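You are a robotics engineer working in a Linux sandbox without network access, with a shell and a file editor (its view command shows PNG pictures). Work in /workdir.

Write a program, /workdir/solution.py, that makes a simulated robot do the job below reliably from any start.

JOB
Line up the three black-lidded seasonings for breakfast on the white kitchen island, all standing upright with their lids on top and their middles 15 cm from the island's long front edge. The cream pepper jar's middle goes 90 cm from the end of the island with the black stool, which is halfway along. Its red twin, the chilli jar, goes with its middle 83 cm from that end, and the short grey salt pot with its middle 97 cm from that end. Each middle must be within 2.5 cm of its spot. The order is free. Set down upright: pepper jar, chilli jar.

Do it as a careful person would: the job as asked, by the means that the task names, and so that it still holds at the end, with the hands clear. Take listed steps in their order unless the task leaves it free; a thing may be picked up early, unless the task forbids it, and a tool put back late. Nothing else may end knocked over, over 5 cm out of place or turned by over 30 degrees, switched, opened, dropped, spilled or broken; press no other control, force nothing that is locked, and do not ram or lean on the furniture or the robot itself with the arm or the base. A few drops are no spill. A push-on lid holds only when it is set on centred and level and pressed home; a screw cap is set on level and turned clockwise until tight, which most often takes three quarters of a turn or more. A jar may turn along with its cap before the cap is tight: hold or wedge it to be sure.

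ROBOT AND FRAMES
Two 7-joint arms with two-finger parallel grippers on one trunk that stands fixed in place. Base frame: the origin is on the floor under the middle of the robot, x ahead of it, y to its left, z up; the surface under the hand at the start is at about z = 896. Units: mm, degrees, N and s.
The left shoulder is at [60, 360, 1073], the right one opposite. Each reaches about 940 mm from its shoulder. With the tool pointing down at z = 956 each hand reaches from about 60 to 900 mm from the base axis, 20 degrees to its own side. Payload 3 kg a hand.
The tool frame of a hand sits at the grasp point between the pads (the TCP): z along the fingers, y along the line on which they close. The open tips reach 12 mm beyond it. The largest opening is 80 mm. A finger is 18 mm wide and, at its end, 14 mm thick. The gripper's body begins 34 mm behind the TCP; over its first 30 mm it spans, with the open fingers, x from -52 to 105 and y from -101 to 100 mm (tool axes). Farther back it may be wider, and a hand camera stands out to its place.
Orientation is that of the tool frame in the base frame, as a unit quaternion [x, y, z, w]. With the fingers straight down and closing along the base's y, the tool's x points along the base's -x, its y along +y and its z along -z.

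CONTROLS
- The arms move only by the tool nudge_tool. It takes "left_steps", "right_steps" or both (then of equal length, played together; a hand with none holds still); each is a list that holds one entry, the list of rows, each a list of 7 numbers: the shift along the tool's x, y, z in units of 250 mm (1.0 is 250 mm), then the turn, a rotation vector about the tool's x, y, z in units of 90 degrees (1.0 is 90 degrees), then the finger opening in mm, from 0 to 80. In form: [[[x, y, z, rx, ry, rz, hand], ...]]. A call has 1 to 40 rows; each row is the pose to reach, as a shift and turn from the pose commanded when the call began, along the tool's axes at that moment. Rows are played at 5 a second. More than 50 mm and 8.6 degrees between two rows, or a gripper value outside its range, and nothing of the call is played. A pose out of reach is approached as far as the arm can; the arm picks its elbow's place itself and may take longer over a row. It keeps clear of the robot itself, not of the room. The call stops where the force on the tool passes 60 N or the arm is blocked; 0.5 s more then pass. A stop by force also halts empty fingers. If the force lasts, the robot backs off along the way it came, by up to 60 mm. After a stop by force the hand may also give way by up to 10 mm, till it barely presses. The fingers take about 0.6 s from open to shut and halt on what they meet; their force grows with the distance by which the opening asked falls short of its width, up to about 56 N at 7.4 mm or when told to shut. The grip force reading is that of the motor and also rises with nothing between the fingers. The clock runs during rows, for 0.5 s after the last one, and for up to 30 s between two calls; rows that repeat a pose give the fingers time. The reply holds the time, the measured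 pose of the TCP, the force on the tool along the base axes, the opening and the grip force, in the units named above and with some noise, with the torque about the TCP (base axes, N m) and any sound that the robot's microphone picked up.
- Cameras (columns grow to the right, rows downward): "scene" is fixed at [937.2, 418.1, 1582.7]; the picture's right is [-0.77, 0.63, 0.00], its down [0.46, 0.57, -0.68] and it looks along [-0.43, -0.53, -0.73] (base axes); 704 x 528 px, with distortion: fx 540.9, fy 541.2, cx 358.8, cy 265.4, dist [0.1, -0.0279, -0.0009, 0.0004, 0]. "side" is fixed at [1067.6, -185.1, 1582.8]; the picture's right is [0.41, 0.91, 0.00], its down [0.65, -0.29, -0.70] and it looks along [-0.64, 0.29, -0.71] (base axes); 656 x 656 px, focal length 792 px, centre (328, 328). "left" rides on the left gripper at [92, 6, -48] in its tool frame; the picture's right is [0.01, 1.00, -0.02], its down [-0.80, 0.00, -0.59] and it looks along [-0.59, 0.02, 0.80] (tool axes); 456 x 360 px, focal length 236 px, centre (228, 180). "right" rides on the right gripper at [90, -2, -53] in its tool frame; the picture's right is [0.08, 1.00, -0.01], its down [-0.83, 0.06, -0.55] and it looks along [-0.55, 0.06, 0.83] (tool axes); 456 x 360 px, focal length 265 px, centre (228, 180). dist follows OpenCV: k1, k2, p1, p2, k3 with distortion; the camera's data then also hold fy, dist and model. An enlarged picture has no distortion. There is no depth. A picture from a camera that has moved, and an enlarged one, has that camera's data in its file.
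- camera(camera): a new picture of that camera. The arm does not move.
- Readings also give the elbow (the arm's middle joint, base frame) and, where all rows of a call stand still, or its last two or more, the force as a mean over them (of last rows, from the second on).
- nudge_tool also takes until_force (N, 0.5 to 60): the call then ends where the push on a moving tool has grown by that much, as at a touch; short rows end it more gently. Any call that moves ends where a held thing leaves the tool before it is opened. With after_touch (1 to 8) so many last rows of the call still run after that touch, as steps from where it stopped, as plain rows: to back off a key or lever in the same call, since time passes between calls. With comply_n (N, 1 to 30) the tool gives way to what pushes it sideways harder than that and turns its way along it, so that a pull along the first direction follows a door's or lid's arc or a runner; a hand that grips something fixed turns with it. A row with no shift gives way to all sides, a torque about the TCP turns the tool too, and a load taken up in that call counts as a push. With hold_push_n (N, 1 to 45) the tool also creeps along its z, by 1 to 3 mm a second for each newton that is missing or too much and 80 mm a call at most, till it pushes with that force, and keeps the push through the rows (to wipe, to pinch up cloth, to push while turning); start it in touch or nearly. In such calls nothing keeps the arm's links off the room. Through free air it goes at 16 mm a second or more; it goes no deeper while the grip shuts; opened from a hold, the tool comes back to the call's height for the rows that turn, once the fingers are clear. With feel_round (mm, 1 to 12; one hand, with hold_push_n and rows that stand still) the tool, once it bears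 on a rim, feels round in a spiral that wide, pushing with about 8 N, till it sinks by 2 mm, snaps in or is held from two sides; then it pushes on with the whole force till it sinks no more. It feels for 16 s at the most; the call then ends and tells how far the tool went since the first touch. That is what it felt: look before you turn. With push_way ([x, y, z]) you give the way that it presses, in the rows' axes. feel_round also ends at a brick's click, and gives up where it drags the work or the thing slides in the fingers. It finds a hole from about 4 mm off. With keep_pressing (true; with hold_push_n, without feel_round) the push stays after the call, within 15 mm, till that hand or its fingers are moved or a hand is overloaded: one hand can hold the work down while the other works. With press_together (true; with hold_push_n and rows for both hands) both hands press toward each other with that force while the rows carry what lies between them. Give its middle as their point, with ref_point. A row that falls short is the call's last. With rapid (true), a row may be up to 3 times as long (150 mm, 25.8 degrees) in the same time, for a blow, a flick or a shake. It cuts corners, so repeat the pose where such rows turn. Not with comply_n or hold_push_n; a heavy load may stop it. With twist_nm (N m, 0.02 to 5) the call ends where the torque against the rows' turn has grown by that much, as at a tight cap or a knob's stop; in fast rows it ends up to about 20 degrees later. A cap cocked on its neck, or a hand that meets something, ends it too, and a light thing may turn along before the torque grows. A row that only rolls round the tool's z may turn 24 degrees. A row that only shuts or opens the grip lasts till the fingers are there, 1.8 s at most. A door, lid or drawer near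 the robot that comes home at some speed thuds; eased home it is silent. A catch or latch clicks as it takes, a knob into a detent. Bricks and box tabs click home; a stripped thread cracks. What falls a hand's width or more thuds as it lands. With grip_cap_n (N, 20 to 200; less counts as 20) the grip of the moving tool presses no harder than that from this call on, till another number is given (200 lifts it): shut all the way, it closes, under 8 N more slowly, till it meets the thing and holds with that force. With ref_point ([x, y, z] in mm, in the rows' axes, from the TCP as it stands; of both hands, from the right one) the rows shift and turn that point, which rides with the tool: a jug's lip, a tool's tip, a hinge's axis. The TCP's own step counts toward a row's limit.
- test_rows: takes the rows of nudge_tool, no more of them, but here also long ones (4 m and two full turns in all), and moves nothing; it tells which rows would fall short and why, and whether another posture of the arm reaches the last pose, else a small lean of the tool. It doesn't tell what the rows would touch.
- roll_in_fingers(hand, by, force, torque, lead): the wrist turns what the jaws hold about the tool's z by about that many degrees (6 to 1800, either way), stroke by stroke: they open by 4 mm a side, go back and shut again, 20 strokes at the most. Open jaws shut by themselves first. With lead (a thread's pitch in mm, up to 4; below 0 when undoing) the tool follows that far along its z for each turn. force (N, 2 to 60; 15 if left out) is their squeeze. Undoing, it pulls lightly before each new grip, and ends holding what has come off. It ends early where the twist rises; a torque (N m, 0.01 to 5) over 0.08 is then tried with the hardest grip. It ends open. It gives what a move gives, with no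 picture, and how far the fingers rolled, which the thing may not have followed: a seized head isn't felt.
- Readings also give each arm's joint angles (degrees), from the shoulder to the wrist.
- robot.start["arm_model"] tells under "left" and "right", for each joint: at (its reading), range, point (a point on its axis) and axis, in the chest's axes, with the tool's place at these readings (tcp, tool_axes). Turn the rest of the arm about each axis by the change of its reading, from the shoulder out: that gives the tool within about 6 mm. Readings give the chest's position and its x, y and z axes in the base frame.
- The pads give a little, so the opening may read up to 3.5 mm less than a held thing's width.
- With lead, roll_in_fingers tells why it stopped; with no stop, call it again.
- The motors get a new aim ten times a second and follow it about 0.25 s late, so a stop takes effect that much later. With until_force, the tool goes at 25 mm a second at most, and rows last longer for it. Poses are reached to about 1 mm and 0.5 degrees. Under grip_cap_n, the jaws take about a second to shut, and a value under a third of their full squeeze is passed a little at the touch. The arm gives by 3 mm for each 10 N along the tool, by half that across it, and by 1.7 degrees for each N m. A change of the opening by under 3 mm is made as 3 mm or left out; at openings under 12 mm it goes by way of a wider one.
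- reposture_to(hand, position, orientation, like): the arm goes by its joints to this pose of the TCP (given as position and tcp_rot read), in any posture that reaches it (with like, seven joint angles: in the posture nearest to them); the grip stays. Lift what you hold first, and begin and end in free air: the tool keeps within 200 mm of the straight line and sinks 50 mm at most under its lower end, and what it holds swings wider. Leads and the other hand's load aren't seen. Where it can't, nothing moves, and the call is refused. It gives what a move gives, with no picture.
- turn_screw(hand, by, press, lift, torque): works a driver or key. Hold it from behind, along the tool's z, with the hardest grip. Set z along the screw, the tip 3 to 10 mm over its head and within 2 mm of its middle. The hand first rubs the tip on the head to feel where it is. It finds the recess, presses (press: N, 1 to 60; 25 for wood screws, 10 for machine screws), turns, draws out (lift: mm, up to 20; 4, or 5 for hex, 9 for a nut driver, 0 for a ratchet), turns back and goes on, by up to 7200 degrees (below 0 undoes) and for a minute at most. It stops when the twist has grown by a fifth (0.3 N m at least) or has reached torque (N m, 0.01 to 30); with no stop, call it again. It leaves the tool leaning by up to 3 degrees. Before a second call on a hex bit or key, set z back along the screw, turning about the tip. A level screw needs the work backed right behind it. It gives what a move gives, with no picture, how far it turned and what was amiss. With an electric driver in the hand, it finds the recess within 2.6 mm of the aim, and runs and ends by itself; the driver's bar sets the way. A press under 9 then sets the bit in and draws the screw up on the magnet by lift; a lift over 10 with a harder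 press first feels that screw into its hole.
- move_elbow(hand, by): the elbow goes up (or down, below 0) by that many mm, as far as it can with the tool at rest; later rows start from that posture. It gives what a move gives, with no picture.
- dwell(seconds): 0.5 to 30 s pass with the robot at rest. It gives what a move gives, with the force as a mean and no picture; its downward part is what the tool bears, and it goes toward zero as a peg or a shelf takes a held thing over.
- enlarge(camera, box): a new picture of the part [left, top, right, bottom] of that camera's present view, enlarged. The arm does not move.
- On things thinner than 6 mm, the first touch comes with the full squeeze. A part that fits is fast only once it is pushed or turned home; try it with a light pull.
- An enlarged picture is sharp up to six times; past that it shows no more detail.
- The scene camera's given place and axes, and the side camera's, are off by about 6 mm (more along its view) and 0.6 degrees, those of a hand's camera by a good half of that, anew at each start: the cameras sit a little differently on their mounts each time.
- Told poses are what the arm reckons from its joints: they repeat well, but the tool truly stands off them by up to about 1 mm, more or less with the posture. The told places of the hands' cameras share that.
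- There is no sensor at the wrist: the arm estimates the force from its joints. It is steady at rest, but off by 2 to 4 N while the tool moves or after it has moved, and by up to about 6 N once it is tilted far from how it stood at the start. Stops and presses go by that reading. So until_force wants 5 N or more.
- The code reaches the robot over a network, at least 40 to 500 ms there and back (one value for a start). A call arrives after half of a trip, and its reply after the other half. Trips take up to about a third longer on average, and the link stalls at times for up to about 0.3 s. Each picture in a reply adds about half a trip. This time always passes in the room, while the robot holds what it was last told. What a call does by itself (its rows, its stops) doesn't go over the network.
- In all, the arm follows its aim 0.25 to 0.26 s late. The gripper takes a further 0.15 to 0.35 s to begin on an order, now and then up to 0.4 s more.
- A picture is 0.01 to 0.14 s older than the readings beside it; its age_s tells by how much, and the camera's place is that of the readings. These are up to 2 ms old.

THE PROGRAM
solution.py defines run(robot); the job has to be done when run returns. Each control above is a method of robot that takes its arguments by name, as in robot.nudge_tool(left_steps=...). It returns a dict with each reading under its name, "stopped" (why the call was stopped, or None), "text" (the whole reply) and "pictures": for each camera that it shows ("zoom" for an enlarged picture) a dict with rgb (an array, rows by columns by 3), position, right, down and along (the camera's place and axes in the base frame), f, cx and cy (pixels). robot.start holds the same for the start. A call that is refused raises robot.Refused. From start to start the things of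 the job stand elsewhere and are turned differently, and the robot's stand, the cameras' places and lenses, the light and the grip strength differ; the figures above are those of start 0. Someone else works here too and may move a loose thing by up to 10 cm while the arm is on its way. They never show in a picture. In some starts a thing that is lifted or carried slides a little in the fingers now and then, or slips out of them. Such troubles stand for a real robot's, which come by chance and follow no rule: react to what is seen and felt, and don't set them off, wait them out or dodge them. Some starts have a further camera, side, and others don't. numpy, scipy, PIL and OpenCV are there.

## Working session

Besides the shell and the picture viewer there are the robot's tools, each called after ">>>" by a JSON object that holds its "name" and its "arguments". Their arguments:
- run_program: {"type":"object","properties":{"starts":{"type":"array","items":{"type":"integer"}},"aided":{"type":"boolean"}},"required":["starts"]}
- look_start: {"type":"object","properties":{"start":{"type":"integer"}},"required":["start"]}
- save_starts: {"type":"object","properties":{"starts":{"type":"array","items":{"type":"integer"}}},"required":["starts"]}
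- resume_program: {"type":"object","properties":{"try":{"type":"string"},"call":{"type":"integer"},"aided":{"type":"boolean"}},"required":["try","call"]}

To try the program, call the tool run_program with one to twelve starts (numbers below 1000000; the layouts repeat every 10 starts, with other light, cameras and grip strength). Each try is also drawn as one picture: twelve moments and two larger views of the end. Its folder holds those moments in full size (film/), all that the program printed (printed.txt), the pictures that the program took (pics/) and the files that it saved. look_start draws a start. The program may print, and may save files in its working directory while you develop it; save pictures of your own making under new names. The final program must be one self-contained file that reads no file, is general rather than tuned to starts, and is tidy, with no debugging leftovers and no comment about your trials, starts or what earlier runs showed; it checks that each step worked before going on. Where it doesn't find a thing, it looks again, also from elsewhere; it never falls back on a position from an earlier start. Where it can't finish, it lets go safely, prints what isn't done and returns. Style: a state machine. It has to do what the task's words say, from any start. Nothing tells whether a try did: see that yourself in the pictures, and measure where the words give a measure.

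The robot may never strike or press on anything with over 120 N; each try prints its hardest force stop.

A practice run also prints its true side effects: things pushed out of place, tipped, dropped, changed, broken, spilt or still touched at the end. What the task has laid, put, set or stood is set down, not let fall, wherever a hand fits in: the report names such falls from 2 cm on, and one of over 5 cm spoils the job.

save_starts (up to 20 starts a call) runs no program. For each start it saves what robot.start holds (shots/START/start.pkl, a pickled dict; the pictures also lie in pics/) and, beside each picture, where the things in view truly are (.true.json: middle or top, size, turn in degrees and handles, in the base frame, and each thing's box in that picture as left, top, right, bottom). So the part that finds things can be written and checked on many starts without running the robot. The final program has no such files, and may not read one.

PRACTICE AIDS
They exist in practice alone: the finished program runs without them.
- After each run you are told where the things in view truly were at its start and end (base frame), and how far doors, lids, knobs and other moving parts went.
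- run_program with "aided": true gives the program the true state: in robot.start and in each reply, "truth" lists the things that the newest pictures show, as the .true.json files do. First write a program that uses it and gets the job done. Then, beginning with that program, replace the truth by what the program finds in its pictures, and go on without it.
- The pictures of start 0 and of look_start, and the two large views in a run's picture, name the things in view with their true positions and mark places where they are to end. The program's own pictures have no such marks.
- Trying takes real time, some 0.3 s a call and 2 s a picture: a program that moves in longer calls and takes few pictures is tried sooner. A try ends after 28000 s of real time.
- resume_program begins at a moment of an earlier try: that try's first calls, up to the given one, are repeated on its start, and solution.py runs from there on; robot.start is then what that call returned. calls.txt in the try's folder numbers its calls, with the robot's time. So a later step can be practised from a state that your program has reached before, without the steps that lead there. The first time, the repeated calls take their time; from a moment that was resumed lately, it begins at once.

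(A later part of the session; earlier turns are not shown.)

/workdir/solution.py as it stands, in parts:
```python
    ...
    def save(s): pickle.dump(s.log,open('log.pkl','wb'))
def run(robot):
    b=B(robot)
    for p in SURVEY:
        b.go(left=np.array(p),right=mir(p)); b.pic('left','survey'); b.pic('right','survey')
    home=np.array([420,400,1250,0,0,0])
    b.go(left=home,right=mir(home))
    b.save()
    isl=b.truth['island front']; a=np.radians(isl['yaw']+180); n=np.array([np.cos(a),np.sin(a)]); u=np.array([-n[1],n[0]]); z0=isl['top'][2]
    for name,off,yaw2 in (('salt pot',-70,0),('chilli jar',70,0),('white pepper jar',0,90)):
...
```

>>> {"name": "run_program", "arguments": {"starts": [0,1,4,6,7,9], "aided": true}}

```text
start 0: the program crashed; ended at 20 s after 18 calls; force stops 0; side effects: none; picture: runs/004_start0/film.png
truly, at the start (base frame, mm): white pepper jar middle [606.0, -83.0, 941.0], turned 87.0 degrees; island front top [690.0, 18.0, 896.0], turned -178.0 degrees; chilli jar middle [631.0, -208.0, 941.0], turned -67.0 degrees; salt pot middle [704.0, 195.0, 916.0], turned 41.0 degrees; drinking glass middle [918.0, -86.0, 951.0], turned -178.0 degrees; teaspoon middle [887.0, 299.0, 904.0], turned 129.0 degrees; water jug middle [969.0, -361.0, 1001.0], turned -70.0 degrees; used capsule bowl middle [905.0, 112.0, 922.0], turned 155.0 degrees
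truly, at the end (base frame, mm): white pepper jar middle [606.0, -83.0, 941.0], turned 87.0 degrees; island front top [690.0, 18.0, 896.0], turned -178.0 degrees; chilli jar middle [631.0, -208.0, 941.0], turned -67.0 degrees; salt pot middle [704.0, 195.0, 916.0], turned 41.0 degrees; lid middle [1048.0, 315.0, 1097.0], turned -53.0 degrees; pour key middle [1097.0, 129.0, 1149.0], slid to -0.0 (shut 0.0, open 2.0); drinking glass middle [918.0, -86.0, 951.0], turned -178.0 degrees; used capsule bowl middle [905.0, 112.0, 922.0], turned 155.0 degrees
truly, parts that move: pour key slides from 0 (shut) to 2 (open) mm: -0 at the start, -0 to -0 on the way, -0 at the end
go left [ 540  200 1300    0  -10    0] err [-0.2 -0.4 -0.1] F [0.1, -0.1, 0.7] w 79.9 0.1 None 2.1 []
go right [ 540 -200 1300    0  -10    0] err [-0.3  0.3  0.1] F [-0.3, -0.1, 0.6] w 79.9 0.0 None 2.1 []
go left [ 540  480 1300    0  -10    0] err [1.  0.9 0.7] F [0.2, 0.7, 1.1] w 79.9 0.1 None 5.4 []
go right [ 540 -480 1300    0  -10    0] err [ 1.  -0.7 -0.7] F [-1.1, 0.5, -0.3] w 79.9 0.0 None 5.4 []
go left [ 540  720 1300   25    0    0] err [-1.2 -0.1  0.4] F [-0.3, 0.2, -0.7] w 79.9 0.0 None 8.5 []
go right [ 540 -720 1300  -25    0    0] err [0.5 0.  0.4] F [0.3, 0.3, -0.3] w 79.9 0.0 None 8.5 []
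go left [ 650  680 1300   90   15    0] err [ 0.3 -0.8  0.3] F [-0.3, -0.1, -0.1] w 79.9 0.0 None 12.2 []
go right [ 650 -680 1300  -90   15    0] err [-1.   0.1  0.1] F [-1.3, 1.1, -1.0] w 79.9 0.0 None 12.2 []
go left [ 720  330 1300   90   15  -10] err [-0.5 -0.6  0.3] F [0.7, -1.0, 0.4] w 79.9 0.0 None 15.7 []
go right [ 720 -330 1300  -90   15   10] err [ 0.   0.7 -0.8] F [-0.6, -0.5, 0.4] w 79.9 0.0 None 15.7 []
go left [ 690  180 1300   45   10  -10] err [0.  0.2 1.1] F [0.6, 0.0, -0.3] w 79.9 0.0 None 18.8 []
go right [ 690 -180 1300  -45   10   10] err [-0.5 -0.2  0.6] F [-0.6, -0.3, -1.5] w 79.9 0.1 None 18.8 []
Traceback (most recent call last):
  File "solution.py", line 42, in run
    b.go(left=np.array(p),right=mir(p)); b.pic('left','survey'); b.pic('right','survey')
                                                                 ~~~~~^^^^^^^^^^^^^^^^^^
  File "solution.py", line 37, in pic
    r=s.r.camera(camera=c); s.tr(r); s.log.append(dict(tag=tag,cam=c,pic=r['pictures'][c],read={k:v for k,v in s.last.items() if k not in('pictures','truth')},truth=dict(s.truth))); return r
                            ~~~~^^^
  File "solution.py", line 16, in tr
    if o and 'centre' in t and (np.linalg.norm(np.array(o['centre'])-t['centre'])>3 or abs(o['tilt']-t['tilt'])>3): print('   moved',t['name'],o['centre'],t['centre'],t['tilt'])
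                                                                                           ~^^^^^^^^
KeyError: 'tilt'

start 1: the program crashed; ended at 20 s after 18 calls; force stops 0; side effects: none; picture: runs/004_start1/film.png
truly, at the start (base frame, mm): white pepper jar middle [603.0, -413.0, 939.0], turned 99.0 degrees; island front top [683.0, -22.0, 894.0], turned -180.0 degrees; chilli jar middle [677.0, -197.0, 939.0], turned 11.0 degrees; salt pot middle [603.0, 342.0, 913.0], turned -94.0 degrees; book middle [661.0, -586.0, 988.0], turned -125.0 degrees; water jug middle [915.0, -339.0, 998.0], turned -97.0 degrees; drinking glass middle [909.0, -131.0, 949.0], turned -180.0 degrees; teaspoon middle [874.0, 246.0, 901.0], turned -132.0 degrees
truly, at the end (base frame, mm): white pepper jar middle [603.0, -413.0, 939.0], turned 99.0 degrees; island front top [683.0, -22.0, 894.0], turned -180.0 degrees; chilli jar middle [677.0, -197.0, 939.0], turned 11.0 degrees; salt pot middle [603.0, 342.0, 913.0], turned -94.0 degrees; water jug middle [915.0, -339.0, 998.0], turned -97.0 degrees; lid middle [1051.0, 282.0, 1094.0], turned -144.0 degrees; drinking glass middle [909.0, -131.0, 949.0], turned -180.0 degrees; boil key middle [1091.0, 141.0, 1146.0], slid to -0.0 (shut 0.0, open 2.0); teaspoon middle [874.0, 246.0, 901.0], turned -132.0 degrees; pour key middle [1092.0, 81.0, 1146.0], slid to -0.0 (shut 0.0, open 2.0)
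truly, parts that move: boil key slides from 0 (shut) to 2 (open) mm: -0 at the start, -0 to -0 on the way, -0 at the end; pour key slides from 0 (shut) to 2 (open) mm: -0 at the start, -0 to -0 on the way, -0 at the end
go left [ 540  200 1300    0  -10    0] err [-0.5 -0.3 -0.6] F [-1.0, -0.4, 0.3] w 79.9 0.0 None 1.9 []
go right [ 540 -200 1300    0  -10    0] err [-0.7 -0.1 -0.2] F [0.2, -1.7, 0.9] w 79.9 0.1 None 1.9 []
go left [ 540  480 1300    0  -10    0] err [-0.5  0.2  0.3] F [-0.4, -1.5, 0.9] w 79.9 0.1 None 5.3 []
go right [ 540 -480 1300    0  -10    0] err [ 1.4 -0.4 -0.6] F [2.2, 0.5, 3.1] w 79.9 0.0 None 5.3 []
go left [ 540  720 1300   25    0    0] err [ 0.8  0.3 -1. ] F [-0.8, 0.2, 0.2] w 79.9 0.0 None 8.3 []
go right [ 540 -720 1300  -25    0    0] err [ 0.  -0.2  0.1] F [-0.6, -0.6, 1.2] w 79.9 0.0 None 8.3 []
go left [ 650  680 1300   90   15    0] err [ 0.3 -0.8  1.5] F [-0.5, -1.6, -0.8] w 79.9 0.2 None 12.1 []
go right [ 650 -680 1300  -90   15    0] err [-0.2  1.2 -0.2] F [-0.9, -0.7, 2.1] w 79.9 0.0 None 12.1 []
go left [ 720  330 1300   90   15  -10] err [-0.3  0.   1. ] F [-0.9, -1.3, 0.2] w 79.9 0.1 None 15.7 []
go right [ 720 -330 1300  -90   15   10] err [-0.6  0.1 -0.1] F [-0.5, -0.2, 1.1] w 79.9 0.1 None 15.7 []
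go left [ 690  180 1300   45   10  -10] err [-0.5  0.5  0.8] F [-1.0, -0.6, 0.5] w 79.9 0.1 None 19.0 []
go right [ 690 -180 1300  -45   10   10] err [-0.1 -0.5  0.2] F [0.5, -0.8, 4.2] w 79.9 0.0 None 19.0 []
Traceback (most recent call last):
  File "solution.py", line 42, in run
    b.go(left=np.array(p),right=mir(p)); b.pic('left','survey'); b.pic('right','survey')
                                                                 ~~~~~^^^^^^^^^^^^^^^^^^
  File "solution.py", line 37, in pic
    r=s.r.camera(camera=c); s.tr(r); s.log.append(dict(tag=tag,cam=c,pic=r['pictures'][c],read={k:v for k,v in s.last.items() if k not in('pictures','truth')},truth=dict(s.truth))); return r
                            ~~~~^^^
  File "solution.py", line 16, in tr
    if o and 'centre' in t and (np.linalg.norm(np.array(o['centre'])-t['centre'])>3 or abs(o['tilt']-t['tilt'])>3): print('   moved',t['name'],o['centre'],t['centre'],t['tilt'])
                                                                                           ~^^^^^^^^
KeyError: 'tilt'

start 4: the program crashed; ended at 15 s after 14 calls; force stops 0; side effects: none; picture: runs/004_start4/film.png
truly, at the start (base frame, mm): white pepper jar middle [728.0, -154.0, 941.0], turned 151.0 degrees; island front top [689.0, 5.0, 896.0], turned -179.0 degrees; chilli jar middle [771.0, -382.0, 941.0], turned 85.0 degrees; salt pot middle [620.0, 445.0, 915.0], turned -79.0 degrees; tea cup middle [818.0, 369.0, 931.0], turned -157.0 degrees; teaspoon middle [886.0, 291.0, 902.0], turned -118.0 degrees; lid middle [1017.0, 305.0, 1096.0], turned -148.0 degrees; coffee mug middle [812.0, 539.0, 936.0], turned -99.0 degrees
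truly, at the end (base frame, mm): white pepper jar middle [728.0, -154.0, 941.0], turned 151.0 degrees; island front top [689.0, 5.0, 896.0], turned -179.0 degrees; chilli jar middle [771.0, -382.0, 941.0], turned 85.0 degrees; salt pot middle [620.0, 445.0, 915.0], turned -79.0 degrees; lid middle [1017.0, 305.0, 1096.0], turned -148.0 degrees; tea cup middle [818.0, 369.0, 931.0], turned -157.0 degrees; water jug middle [984.0, -283.0, 1000.0], turned -89.0 degrees; long life milk carton middle [1017.0, 305.0, 997.0], turned -148.0 degrees; teaspoon middle [886.0, 291.0, 902.0], turned -118.0 degrees; boil key middle [1096.0, 172.0, 1148.0], slid to -0.0 (shut 0.0, open 2.0); coffee mug middle [812.0, 539.0, 936.0], turned -99.0 degrees; mug middle [722.0, -574.0, 942.0], turned 80.0 degrees
truly, parts that move: boil key slides from 0 (shut) to 2 (open) mm: -0 at the start, -0 to -0 on the way, -0 at the end
go left [ 540  200 1300    0  -10    0] err [-0.1 -0.3 -0.4] F [0.0, -0.1, -2.3] w 80.0 0.1 None 1.6 []
go right [ 540 -200 1300    0  -10    0] err [ 0.1  0.  -0.6] F [-0.4, 0.1, 0.8] w 80.0 0.2 None 1.6 []
go left [ 540  480 1300    0  -10    0] err [-0.1  0.6  0.1] F [-0.5, -0.5, -2.7] w 80.0 0.0 None 4.7 []
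go right [ 540 -480 1300    0  -10    0] err [ 0.  -0.2  0.1] F [1.0, -0.2, 0.8] w 80.0 0.2 None 4.7 []
go left [ 540  720 1300   25    0    0] err [-0.4 -0.4  0.9] F [-0.7, -0.5, 0.0] w 80.0 0.1 None 7.4 []
go right [ 540 -720 1300  -25    0    0] err [ 1.2 -0.3  0.5] F [0.3, 0.7, 1.9] w 80.0 0.0 None 7.4 []
go left [ 650  680 1300   90   15    0] err [-0.6  0.   0.2] F [-1.4, 0.1, -1.1] w 80.0 0.1 None 10.9 []
go right [ 650 -680 1300  -90   15    0] err [-0.5 -0.1  0.9] F [-0.7, 1.3, 2.4] w 80.0 0.2 None 10.9 []
go left [ 720  330 1300   90   15  -10] err [ 0.2 -0.1 -0.7] F [-0.4, -0.5, -1.0] w 80.0 0.1 None 14.2 []
go right [ 720 -330 1300  -90   15   10] err [-1.3  1.6  0.2] F [0.7, 1.3, -1.6] w 80.0 0.2 None 14.2 []
Traceback (most recent call last):
  File "solution.py", line 42, in run
    b.go(left=np.array(p),right=mir(p)); b.pic('left','survey'); b.pic('right','survey')
                                         ~~~~~^^^^^^^^^^^^^^^^^
  File "solution.py", line 37, in pic
    r=s.r.camera(camera=c); s.tr(r); s.log.append(dict(tag=tag,cam=c,pic=r['pictures'][c],read={k:v for k,v in s.last.items() if k not in('pictures','truth')},truth=dict(s.truth))); return r
                            ~~~~^^^
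  File "solution.py", line 16, in tr
    if o and 'centre' in t and (np.linalg.norm(np.array(o['centre'])-t['centre'])>3 or abs(o['tilt']-t['tilt'])>3): print('   moved',t['name'],o['centre'],t['centre'],t['tilt'])
                                                                                           ~^^^^^^^^
KeyError: 'tilt'

start 6: the program crashed; ended at 15 s after 14 calls; force stops 0; side effects: none; picture: runs/004_start6/film.png
truly, at the start (base frame, mm): white pepper jar middle [761.0, -169.0, 940.0], turned 168.0 degrees; island front top [684.0, 8.0, 894.0], turned -180.0 degrees; chilli jar middle [624.0, -150.0, 940.0], turned 115.0 degrees; salt pot middle [773.0, 208.0, 914.0], turned -1.0 degrees; water jug middle [915.0, -356.0, 999.0], turned -63.0 degrees; drinking glass middle [910.0, -101.0, 949.0], turned -180.0 degrees; teaspoon middle [895.0, 203.0, 901.0], turned -141.0 degrees; used capsule bowl middle [886.0, 69.0, 920.0], turned 145.0 degrees
truly, at the end (base frame, mm): white pepper jar middle [761.0, -169.0, 940.0], turned 168.0 degrees; island front top [684.0, 8.0, 894.0], turned -180.0 degrees; chilli jar middle [624.0, -150.0, 940.0], turned 115.0 degrees; salt pot middle [773.0, 208.0, 914.0], turned -1.0 degrees; lid middle [1002.0, 321.0, 1095.0], turned -63.0 degrees; water jug middle [915.0, -356.0, 999.0], turned -63.0 degrees; long life milk carton middle [1002.0, 321.0, 996.0], turned -63.0 degrees; boil key middle [1094.0, 170.0, 1147.0], slid to -0.0 (shut 0.0, open 2.0); tea cup middle [920.0, 429.0, 929.0], turned 159.0 degrees
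truly, parts that move: boil key slides from 0 (shut) to 2 (open) mm: -0 at the start, -0 to -0 on the way, -0 at the end
go left [ 540  200 1300    0  -10    0] err [-0.6  0.1 -0.2] F [0.4, -0.8, 0.7] w 80.0 0.0 None 1.7 []
go right [ 540 -200 1300    0  -10    0] err [-0.5 -0.4  0.5] F [-0.1, 1.1, -0.6] w 80.0 0.0 None 1.7 []
go left [ 540  480 1300    0  -10    0] err [-0.6  0.2 -0.2] F [0.9, 0.5, 0.9] w 80.0 0.1 None 4.6 []
go right [ 540 -480 1300    0  -10    0] err [ 0.2  0.7 -0.9] F [0.6, 0.0, -0.5] w 80.0 0.0 None 4.6 []
go left [ 540  720 1300   25    0    0] err [0.4 0.3 0.4] F [-0.5, -0.3, 1.4] w 80.0 0.1 None 7.6 []
go right [ 540 -720 1300  -25    0    0] err [ 0.5 -0.9  0. ] F [1.1, 0.7, 0.3] w 80.0 0.1 None 7.6 []
go left [ 650  680 1300   90   15    0] err [ 0.6 -0.3 -0.3] F [-0.5, -0.6, -0.2] w 80.0 0.1 None 11.2 []
go right [ 650 -680 1300  -90   15    0] err [0.  0.4 1.2] F [0.0, -0.2, -0.5] w 80.0 0.0 None 11.2 []
go left [ 720  330 1300   90   15  -10] err [ 1.4 -0.5  0.9] F [0.0, 0.3, 1.3] w 80.0 0.1 None 14.5 []
go right [ 720 -330 1300  -90   15   10] err [ 0.8  0.4 -1.9] F [0.2, 0.1, -1.7] w 80.0 0.0 None 14.5 []
Traceback (most recent call last):
  File "solution.py", line 42, in run
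    b.go(left=np.array(p),right=mir(p)); b.pic('left','survey'); b.pic('right','survey')
                                         ~~~~~^^^^^^^^^^^^^^^^^
  File "solution.py", line 37, in pic
    r=s.r.camera(camera=c); s.tr(r); s.log.append(dict(tag=tag,cam=c,pic=r['pictures'][c],read={k:v for k,v in s.last.items() if k not in('pictures','truth')},truth=dict(s.truth))); return r
                            ~~~~^^^
  File "solution.py", line 16, in tr
    if o and 'centre' in t and (np.linalg.norm(np.array(o['centre'])-t['centre'])>3 or abs(o['tilt']-t['tilt'])>3): print('   moved',t['name'],o['centre'],t['centre'],t['tilt'])
                                                                                           ~^^^^^^^^
KeyError: 'tilt'

start 7: the program crashed; ended at 22 s after 20 calls; force stops 0; side effects: none; picture: runs/004_start7/film.png
truly, at the start (base frame, mm): white pepper jar middle [586.0, -259.0, 954.0], turned -61.0 degrees; island front top [687.0, -112.0, 908.0], turned 173.0 degrees; chilli jar middle [657.0, -437.0, 954.0], turned -81.0 degrees; salt pot middle [820.0, 237.0, 928.0], turned -125.0 degrees; seafood noodle cup middle [697.0, 436.0, 960.0], turned -3.0 degrees; teaspoon middle [888.0, 115.0, 914.0], turned -170.0 degrees; tea cup middle [944.0, 221.0, 943.0], turned 131.0 degrees
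truly, at the end (base frame, mm): white pepper jar middle [586.0, -259.0, 954.0], turned -61.0 degrees; island front top [687.0, -112.0, 908.0], turned 173.0 degrees; chilli jar middle [657.0, -437.0, 954.0], turned -81.0 degrees; salt pot middle [820.0, 237.0, 928.0], turned -125.0 degrees; seafood noodle cup middle [697.0, 436.0, 960.0], turned -3.0 degrees; water jug middle [885.0, -417.0, 1013.0], turned -89.0 degrees; drinking glass middle [897.0, -248.0, 963.0], turned 173.0 degrees; tea cup middle [944.0, 221.0, 943.0], turned 131.0 degrees; lid middle [1083.0, 146.0, 1109.0], turned -91.0 degrees
truly, parts that move: sealing collar slides from 0 (shut) to 34 (open) mm: 0 at the start, 0 to 0 on the way, 0 at the end
go left [ 540  200 1300    0  -10    0] err [0.2 0.4 0. ] F [0.2, 0.5, -0.8] w 80.2 0.0 None 2.0 []
go right [ 540 -200 1300    0  -10    0] err [-0.2 -0.3 -0.3] F [-1.5, 0.6, 0.4] w 80.2 0.1 None 2.0 []
go left [ 540  480 1300    0  -10    0] err [ 0.2 -0.2  0.1] F [0.0, 0.7, 0.1] w 80.2 0.0 None 4.7 []
go right [ 540 -480 1300    0  -10    0] err [ 0.7 -0.3 -0.2] F [-0.4, 0.9, 1.9] w 80.2 0.1 None 4.7 []
go left [ 540  720 1300   25    0    0] err [-0.5  0.5 -0.4] F [-0.7, -0.8, 0.3] w 80.2 0.1 None 7.5 []
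go right [ 540 -720 1300  -25    0    0] err [ 0.2  0.2 -0.7] F [0.9, 0.5, 0.2] w 80.2 0.0 None 7.5 []
go left [ 650  680 1300   90   15    0] err [ 0.2 -0.8  0.9] F [-1.0, -0.8, -0.2] w 80.2 0.0 None 10.8 []
go right [ 650 -680 1300  -90   15    0] err [ 0.1 -0.2  0.2] F [2.0, -1.0, -0.7] w 80.2 0.1 None 10.8 []
go left [ 720  330 1300   90   15  -10] err [-0.4  0.1  0.1] F [0.3, 0.0, 0.2] w 80.2 0.2 None 14.0 []
go right [ 720 -330 1300  -90   15   10] err [-0.1  0.9 -0.1] F [1.0, -1.1, -0.5] w 80.2 0.1 None 14.0 []
go left [ 690  180 1300   45   10  -10] err [0.  0.1 0.2] F [0.1, 0.4, 0.1] w 80.2 0.0 None 16.8 []
go right [ 690 -180 1300  -45   10   10] err [-1.1 -0.4 -0.3] F [1.2, -1.0, 0.5] w 80.2 0.0 None 16.8 []
go left [ 720  330 1300  -90   15    0] err [-0.2  0.1 -0.4] F [0.8, -0.8, 0.1] w 80.2 0.0 None 22.1 []
go right [ 720 -330 1300   90   15    0] err [ 0.4 -0.1  0.2] F [0.8, -0.6, -0.1] w 80.2 0.0 None 22.1 []
Traceback (most recent call last):
  File "solution.py", line 42, in run
    b.go(left=np.array(p),right=mir(p)); b.pic('left','survey'); b.pic('right','survey')
                                         ~~~~~^^^^^^^^^^^^^^^^^
  File "solution.py", line 37, in pic
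    r=s.r.camera(camera=c); s.tr(r); s.log.append(dict(tag=tag,cam=c,pic=r['pictures'][c],read={k:v for k,v in s.last.items() if k not in('pictures','truth')},truth=dict(s.truth))); return r
                            ~~~~^^^
  File "solution.py", line 16, in tr
    if o and 'centre' in t and (np.linalg.norm(np.array(o['centre'])-t['centre'])>3 or abs(o['tilt']-t['tilt'])>3): print('   moved',t['name'],o['centre'],t['centre'],t['tilt'])
                                                                                           ~^^^^^^^^
KeyError: 'tilt'

start 9: the program crashed; ended at 12 s after 14 calls; force stops 0; side effects: none; picture: runs/004_start9/film.png
truly, at the start (base frame, mm): white pepper jar middle [637.0, -113.0, 949.0], turned 57.0 degrees; island front top [646.0, -5.0, 903.0], turned 180.0 degrees; chilli jar middle [758.0, -281.0, 949.0], turned -52.0 degrees; salt pot middle [561.0, 409.0, 923.0], turned 111.0 degrees; drinking glass middle [871.0, -116.0, 958.0], turned 180.0 degrees; water jug middle [896.0, -391.0, 1008.0], turned -34.0 degrees; tea cup middle [796.0, 371.0, 938.0], turned 144.0 degrees; teaspoon middle [903.0, 227.0, 910.0], turned 136.0 degrees
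truly, at the end (base frame, mm): white pepper jar middle [637.0, -113.0, 949.0], turned 57.0 degrees; island front top [646.0, -5.0, 903.0], turned 180.0 degrees; chilli jar middle [758.0, -281.0, 949.0], turned -52.0 degrees; salt pot middle [561.0, 409.0, 923.0], turned 111.0 degrees; water jug middle [896.0, -391.0, 1008.0], turned -34.0 degrees; tea cup middle [796.0, 371.0, 938.0], turned 144.0 degrees; lid middle [1038.0, 281.0, 1104.0], turned -47.0 degrees; boil key middle [1057.0, 153.0, 1155.0], slid to -0.0 (shut 0.0, open 2.0); teaspoon middle [903.0, 227.0, 910.0], turned 136.0 degrees; pour key middle [1056.0, 93.0, 1155.0], slid to -0.0 (shut 0.0, open 2.0); long life milk carton middle [1038.0, 281.0, 1004.0], turned -47.0 degrees; drinking glass middle [871.0, -116.0, 958.0], turned 180.0 degrees
truly, parts that move: boil key slides from 0 (shut) to 2 (open) mm: -0 at the start, -0 to -0 on the way, -0 at the end; pour key slides from 0 (shut) to 2 (open) mm: -0 at the start, -0 to -0 on the way, -0 at the end
go left [ 540  200 1300    0  -10    0] err [ 0.1  0.1 -0.5] F [-0.7, -0.3, -1.5] w 80.0 0.0 None 1.6 []
go right [ 540 -200 1300    0  -10    0] err [-0.4  0.4  0. ] F [-1.4, -0.7, -1.0] w 80.0 0.1 None 1.6 []
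go left [ 540  480 1300    0  -10    0] err [-0.4  0.3  1.3] F [0.6, -0.2, -0.9] w 80.0 0.1 None 4.1 []
go right [ 540 -480 1300    0  -10    0] err [ 0.2 -0.2 -0.8] F [-0.3, -0.2, -0.6] w 80.0 0.0 None 4.1 []
go left [ 540  720 1300   25    0    0] err [-0.3 -0.1  1.1] F [0.9, -0.8, -0.7] w 80.0 0.1 None 6.3 []
go right [ 540 -720 1300  -25    0    0] err [ 1.6 -0.7  1.1] F [0.4, -0.9, -1.5] w 80.0 0.1 None 6.3 []
go left [ 650  680 1300   90   15    0] err [ 1.  -0.5 -0.2] F [-2.1, -1.3, -0.6] w 80.0 0.0 None 9.2 []
go right [ 650 -680 1300  -90   15    0] err [0.8 0.8 0. ] F [0.4, -1.9, -0.3] w 80.0 0.0 None 9.2 []
go left [ 720  330 1300   90   15  -10] err [-1.4 -0.6  0. ] F [-0.1, -1.9, -1.7] w 80.0 0.1 None 11.9 []
go right [ 720 -330 1300  -90   15   10] err [-1.  -0.8  0.8] F [-0.4, -0.1, 0.5] w 80.0 0.1 None 11.9 []
Traceback (most recent call last):
  File "solution.py", line 42, in run
    b.go(left=np.array(p),right=mir(p)); b.pic('left','survey'); b.pic('right','survey')
                                         ~~~~~^^^^^^^^^^^^^^^^^
  File "solution.py", line 37, in pic
    r=s.r.camera(camera=c); s.tr(r); s.log.append(dict(tag=tag,cam=c,pic=r['pictures'][c],read={k:v for k,v in s.last.items() if k not in('pictures','truth')},truth=dict(s.truth))); return r
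                            ~~~~^^^
  File "solution.py", line 16, in tr
    if o and 'centre' in t and (np.linalg.norm(np.array(o['centre'])-t['centre'])>3 or abs(o['tilt']-t['tilt'])>3): print('   moved',t['name'],o['centre'],t['centre'],t['tilt'])
                                                                                           ~^^^^^^^^
KeyError: 'tilt'
```

```bash
cd /workdir; for f in solution.py dev/base.py; do sed -i "s/if o and 'centre' in t and/if o and 'centre' in t and 'tilt' in t and 'tilt' in o and/" $f; done; sed -i "s/^def run(robot):/def run(robot):\n    import sys; sys.stdout=open('out.txt','w',buffering=1)/" solution.py; rm -rf runs/004_*
```

```text
(no output)
```

>>> {"name": "run_program", "arguments": {"starts": [0,1,4,6,7,9], "aided": true}}

```text
start 0: the program ran to its end; ended at 143 s after 94 calls; force stops 0; side effects: none; picture: runs/005_start0/film.png
truly, at the start (base frame, mm): white pepper jar middle [606.0, -83.0, 941.0], turned 87.0 degrees; island front top [690.0, 18.0, 896.0], turned -178.0 degrees; chilli jar middle [631.0, -208.0, 941.0], turned -67.0 degrees; salt pot middle [704.0, 195.0, 916.0], turned 41.0 degrees; drinking glass middle [918.0, -86.0, 951.0], turned -178.0 degrees; teaspoon middle [887.0, 299.0, 904.0], turned 129.0 degrees; water jug middle [969.0, -361.0, 1001.0], turned -70.0 degrees; used capsule bowl middle [905.0, 112.0, 922.0], turned 155.0 degrees
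truly, at the end (base frame, mm): white pepper jar middle [715.0, 19.0, 941.0], turned 177.0 degrees; island front top [690.0, 18.0, 896.0], turned -178.0 degrees; chilli jar middle [712.0, 90.0, 941.0], turned -68.0 degrees; salt pot middle [718.0, -50.0, 916.0], turned 41.0 degrees
truly, parts that move: pour key slides from 0 (shut) to 2 (open) mm: -0 at the start, -0 to -0 on the way, -0 at the end; boil key slides from 0 (shut) to 2 (open) mm: -0 at the start, -0 to -0 on the way, -0 at the end

start 1: the program ran to its end; ended at 146 s after 94 calls; force stops 0; side effects: none; picture: runs/005_start1/film.png
truly, at the start (base frame, mm): white pepper jar middle [603.0, -413.0, 939.0], turned 99.0 degrees; island front top [683.0, -22.0, 894.0], turned -180.0 degrees; chilli jar middle [677.0, -197.0, 939.0], turned 11.0 degrees; salt pot middle [603.0, 342.0, 913.0], turned -94.0 degrees; book middle [661.0, -586.0, 988.0], turned -125.0 degrees; water jug middle [915.0, -339.0, 998.0], turned -97.0 degrees; drinking glass middle [909.0, -131.0, 949.0], turned -180.0 degrees; teaspoon middle [874.0, 246.0, 901.0], turned -132.0 degrees
truly, at the end (base frame, mm): white pepper jar middle [708.0, -22.0, 939.0], turned -171.0 degrees; island front top [683.0, -22.0, 894.0], turned -180.0 degrees; chilli jar middle [708.0, 48.0, 939.0], turned 8.0 degrees; salt pot middle [708.0, -92.0, 913.0], turned -94.0 degrees; book middle [661.0, -586.0, 988.0], turned -125.0 degrees
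truly, parts that move: boil key slides from 0 (shut) to 2 (open) mm: -0 at the start, -0 to -0 on the way, -0 at the end; pour key slides from 0 (shut) to 2 (open) mm: -0 at the start, -0 to -0 on the way, -0 at the end

start 4: the program ran to its end; ended at 137 s after 94 calls; force stops 0; side effects: none; picture: runs/005_start4/film.png
truly, at the start (base frame, mm): white pepper jar middle [728.0, -154.0, 941.0], turned 151.0 degrees; island front top [689.0, 5.0, 896.0], turned -179.0 degrees; chilli jar middle [771.0, -382.0, 941.0], turned 85.0 degrees; salt pot middle [620.0, 445.0, 915.0], turned -79.0 degrees; tea cup middle [818.0, 369.0, 931.0], turned -157.0 degrees; teaspoon middle [886.0, 291.0, 902.0], turned -118.0 degrees; lid middle [1017.0, 305.0, 1096.0], turned -148.0 degrees; coffee mug middle [812.0, 539.0, 936.0], turned -99.0 degrees
truly, at the end (base frame, mm): white pepper jar middle [714.0, 7.0, 941.0], turned -117.0 degrees; island front top [689.0, 5.0, 896.0], turned -179.0 degrees; chilli jar middle [712.0, 75.0, 941.0], turned 86.0 degrees; salt pot middle [718.0, -71.0, 915.0], turned -80.0 degrees
truly, parts that move: boil key slides from 0 (shut) to 2 (open) mm: -0 at the start, -0 to -0 on the way, -0 at the end; pour key slides from 0 (shut) to 2 (open) mm: -0 at the start, -0 to -0 on the way, -0 at the end; egg steamer start key slides from 0 (shut) to 2 (open) mm: -0 at the start, -0 to -0 on the way, -0 at the end

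start 6: the program ran to its end; ended at 138 s after 94 calls; force stops 0; side effects: none; picture: runs/005_start6/film.png
truly, at the start (base frame, mm): white pepper jar middle [761.0, -169.0, 940.0], turned 168.0 degrees; island front top [684.0, 8.0, 894.0], turned -180.0 degrees; chilli jar middle [624.0, -150.0, 940.0], turned 115.0 degrees; salt pot middle [773.0, 208.0, 914.0], turned -1.0 degrees; water jug middle [915.0, -356.0, 999.0], turned -63.0 degrees; drinking glass middle [910.0, -101.0, 949.0], turned -180.0 degrees; teaspoon middle [895.0, 203.0, 901.0], turned -141.0 degrees; used capsule bowl middle [886.0, 69.0, 920.0], turned 145.0 degrees
truly, at the end (base frame, mm): white pepper jar middle [709.0, 8.0, 940.0], turned -102.0 degrees; island front top [684.0, 8.0, 894.0], turned -180.0 degrees; chilli jar middle [709.0, 78.0, 940.0], turned 115.0 degrees; salt pot middle [709.0, -61.0, 914.0], turned -2.0 degrees
truly, parts that move: boil key slides from 0 (shut) to 2 (open) mm: -0 at the start, -0 to -0 on the way, -0 at the end; pour key slides from 0 (shut) to 2 (open) mm: -0 at the start, -0 to -0 on the way, -0 at the end

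start 7: the program ran to its end; ended at 133 s after 94 calls; force stops 0; side effects: none; picture: runs/005_start7/film.png
truly, at the start (base frame, mm): white pepper jar middle [586.0, -259.0, 954.0], turned -61.0 degrees; island front top [687.0, -112.0, 908.0], turned 173.0 degrees; chilli jar middle [657.0, -437.0, 954.0], turned -81.0 degrees; salt pot middle [820.0, 237.0, 928.0], turned -125.0 degrees; seafood noodle cup middle [697.0, 436.0, 960.0], turned -3.0 degrees; teaspoon middle [888.0, 115.0, 914.0], turned -170.0 degrees; tea cup middle [944.0, 221.0, 943.0], turned 131.0 degrees
truly, at the end (base frame, mm): white pepper jar middle [712.0, -115.0, 954.0], turned 29.0 degrees; island front top [687.0, -112.0, 908.0], turned 173.0 degrees; chilli jar middle [721.0, -45.0, 954.0], turned -81.0 degrees; salt pot middle [699.0, -174.0, 928.0], turned -125.0 degrees; seafood noodle cup middle [697.0, 436.0, 960.0], turned -3.0 degrees
truly, parts that move: sealing collar slides from 0 (shut) to 34 (open) mm: 0 at the start, 0 to 0 on the way, 0 at the end; pour key slides from 0 (shut) to 2 (open) mm: -0 at the start, -0 to -0 on the way, -0 at the end; boil key slides from 0 (shut) to 2 (open) mm: -0 at the start, -0 to -0 on the way, -0 at the end; foam key slides from 0 (shut) to 2 (open) mm: -0 at the start, -0 to -0 on the way, -0 at the end

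start 9: the program ran to its end; ended at 120 s after 94 calls; force stops 0; side effects: none; picture: runs/005_start9/film.png
truly, at the start (base frame, mm): white pepper jar middle [637.0, -113.0, 949.0], turned 57.0 degrees; island front top [646.0, -5.0, 903.0], turned 180.0 degrees; chilli jar middle [758.0, -281.0, 949.0], turned -52.0 degrees; salt pot middle [561.0, 409.0, 923.0], turned 111.0 degrees; drinking glass middle [871.0, -116.0, 958.0], turned 180.0 degrees; water jug middle [896.0, -391.0, 1008.0], turned -34.0 degrees; tea cup middle [796.0, 371.0, 938.0], turned 144.0 degrees; teaspoon middle [903.0, 227.0, 910.0], turned 136.0 degrees
truly, at the end (base frame, mm): white pepper jar middle [672.0, -5.0, 949.0], turned 135.0 degrees; island front top [646.0, -5.0, 903.0], turned 180.0 degrees; chilli jar middle [671.0, 65.0, 949.0], turned -52.0 degrees; salt pot middle [589.0, 316.0, 923.0], turned 109.0 degrees
truly, parts that move: boil key slides from 0 (shut) to 2 (open) mm: -0 at the start, -0 to -0 on the way, -0 at the end; pour key slides from 0 (shut) to 2 (open) mm: -0 at the start, -0 to -0 on the way, -0 at the end; egg steamer start key slides from 0 (shut) to 2 (open) mm: -0 at the start, -0 to -0 on the way, -0 at the end
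```

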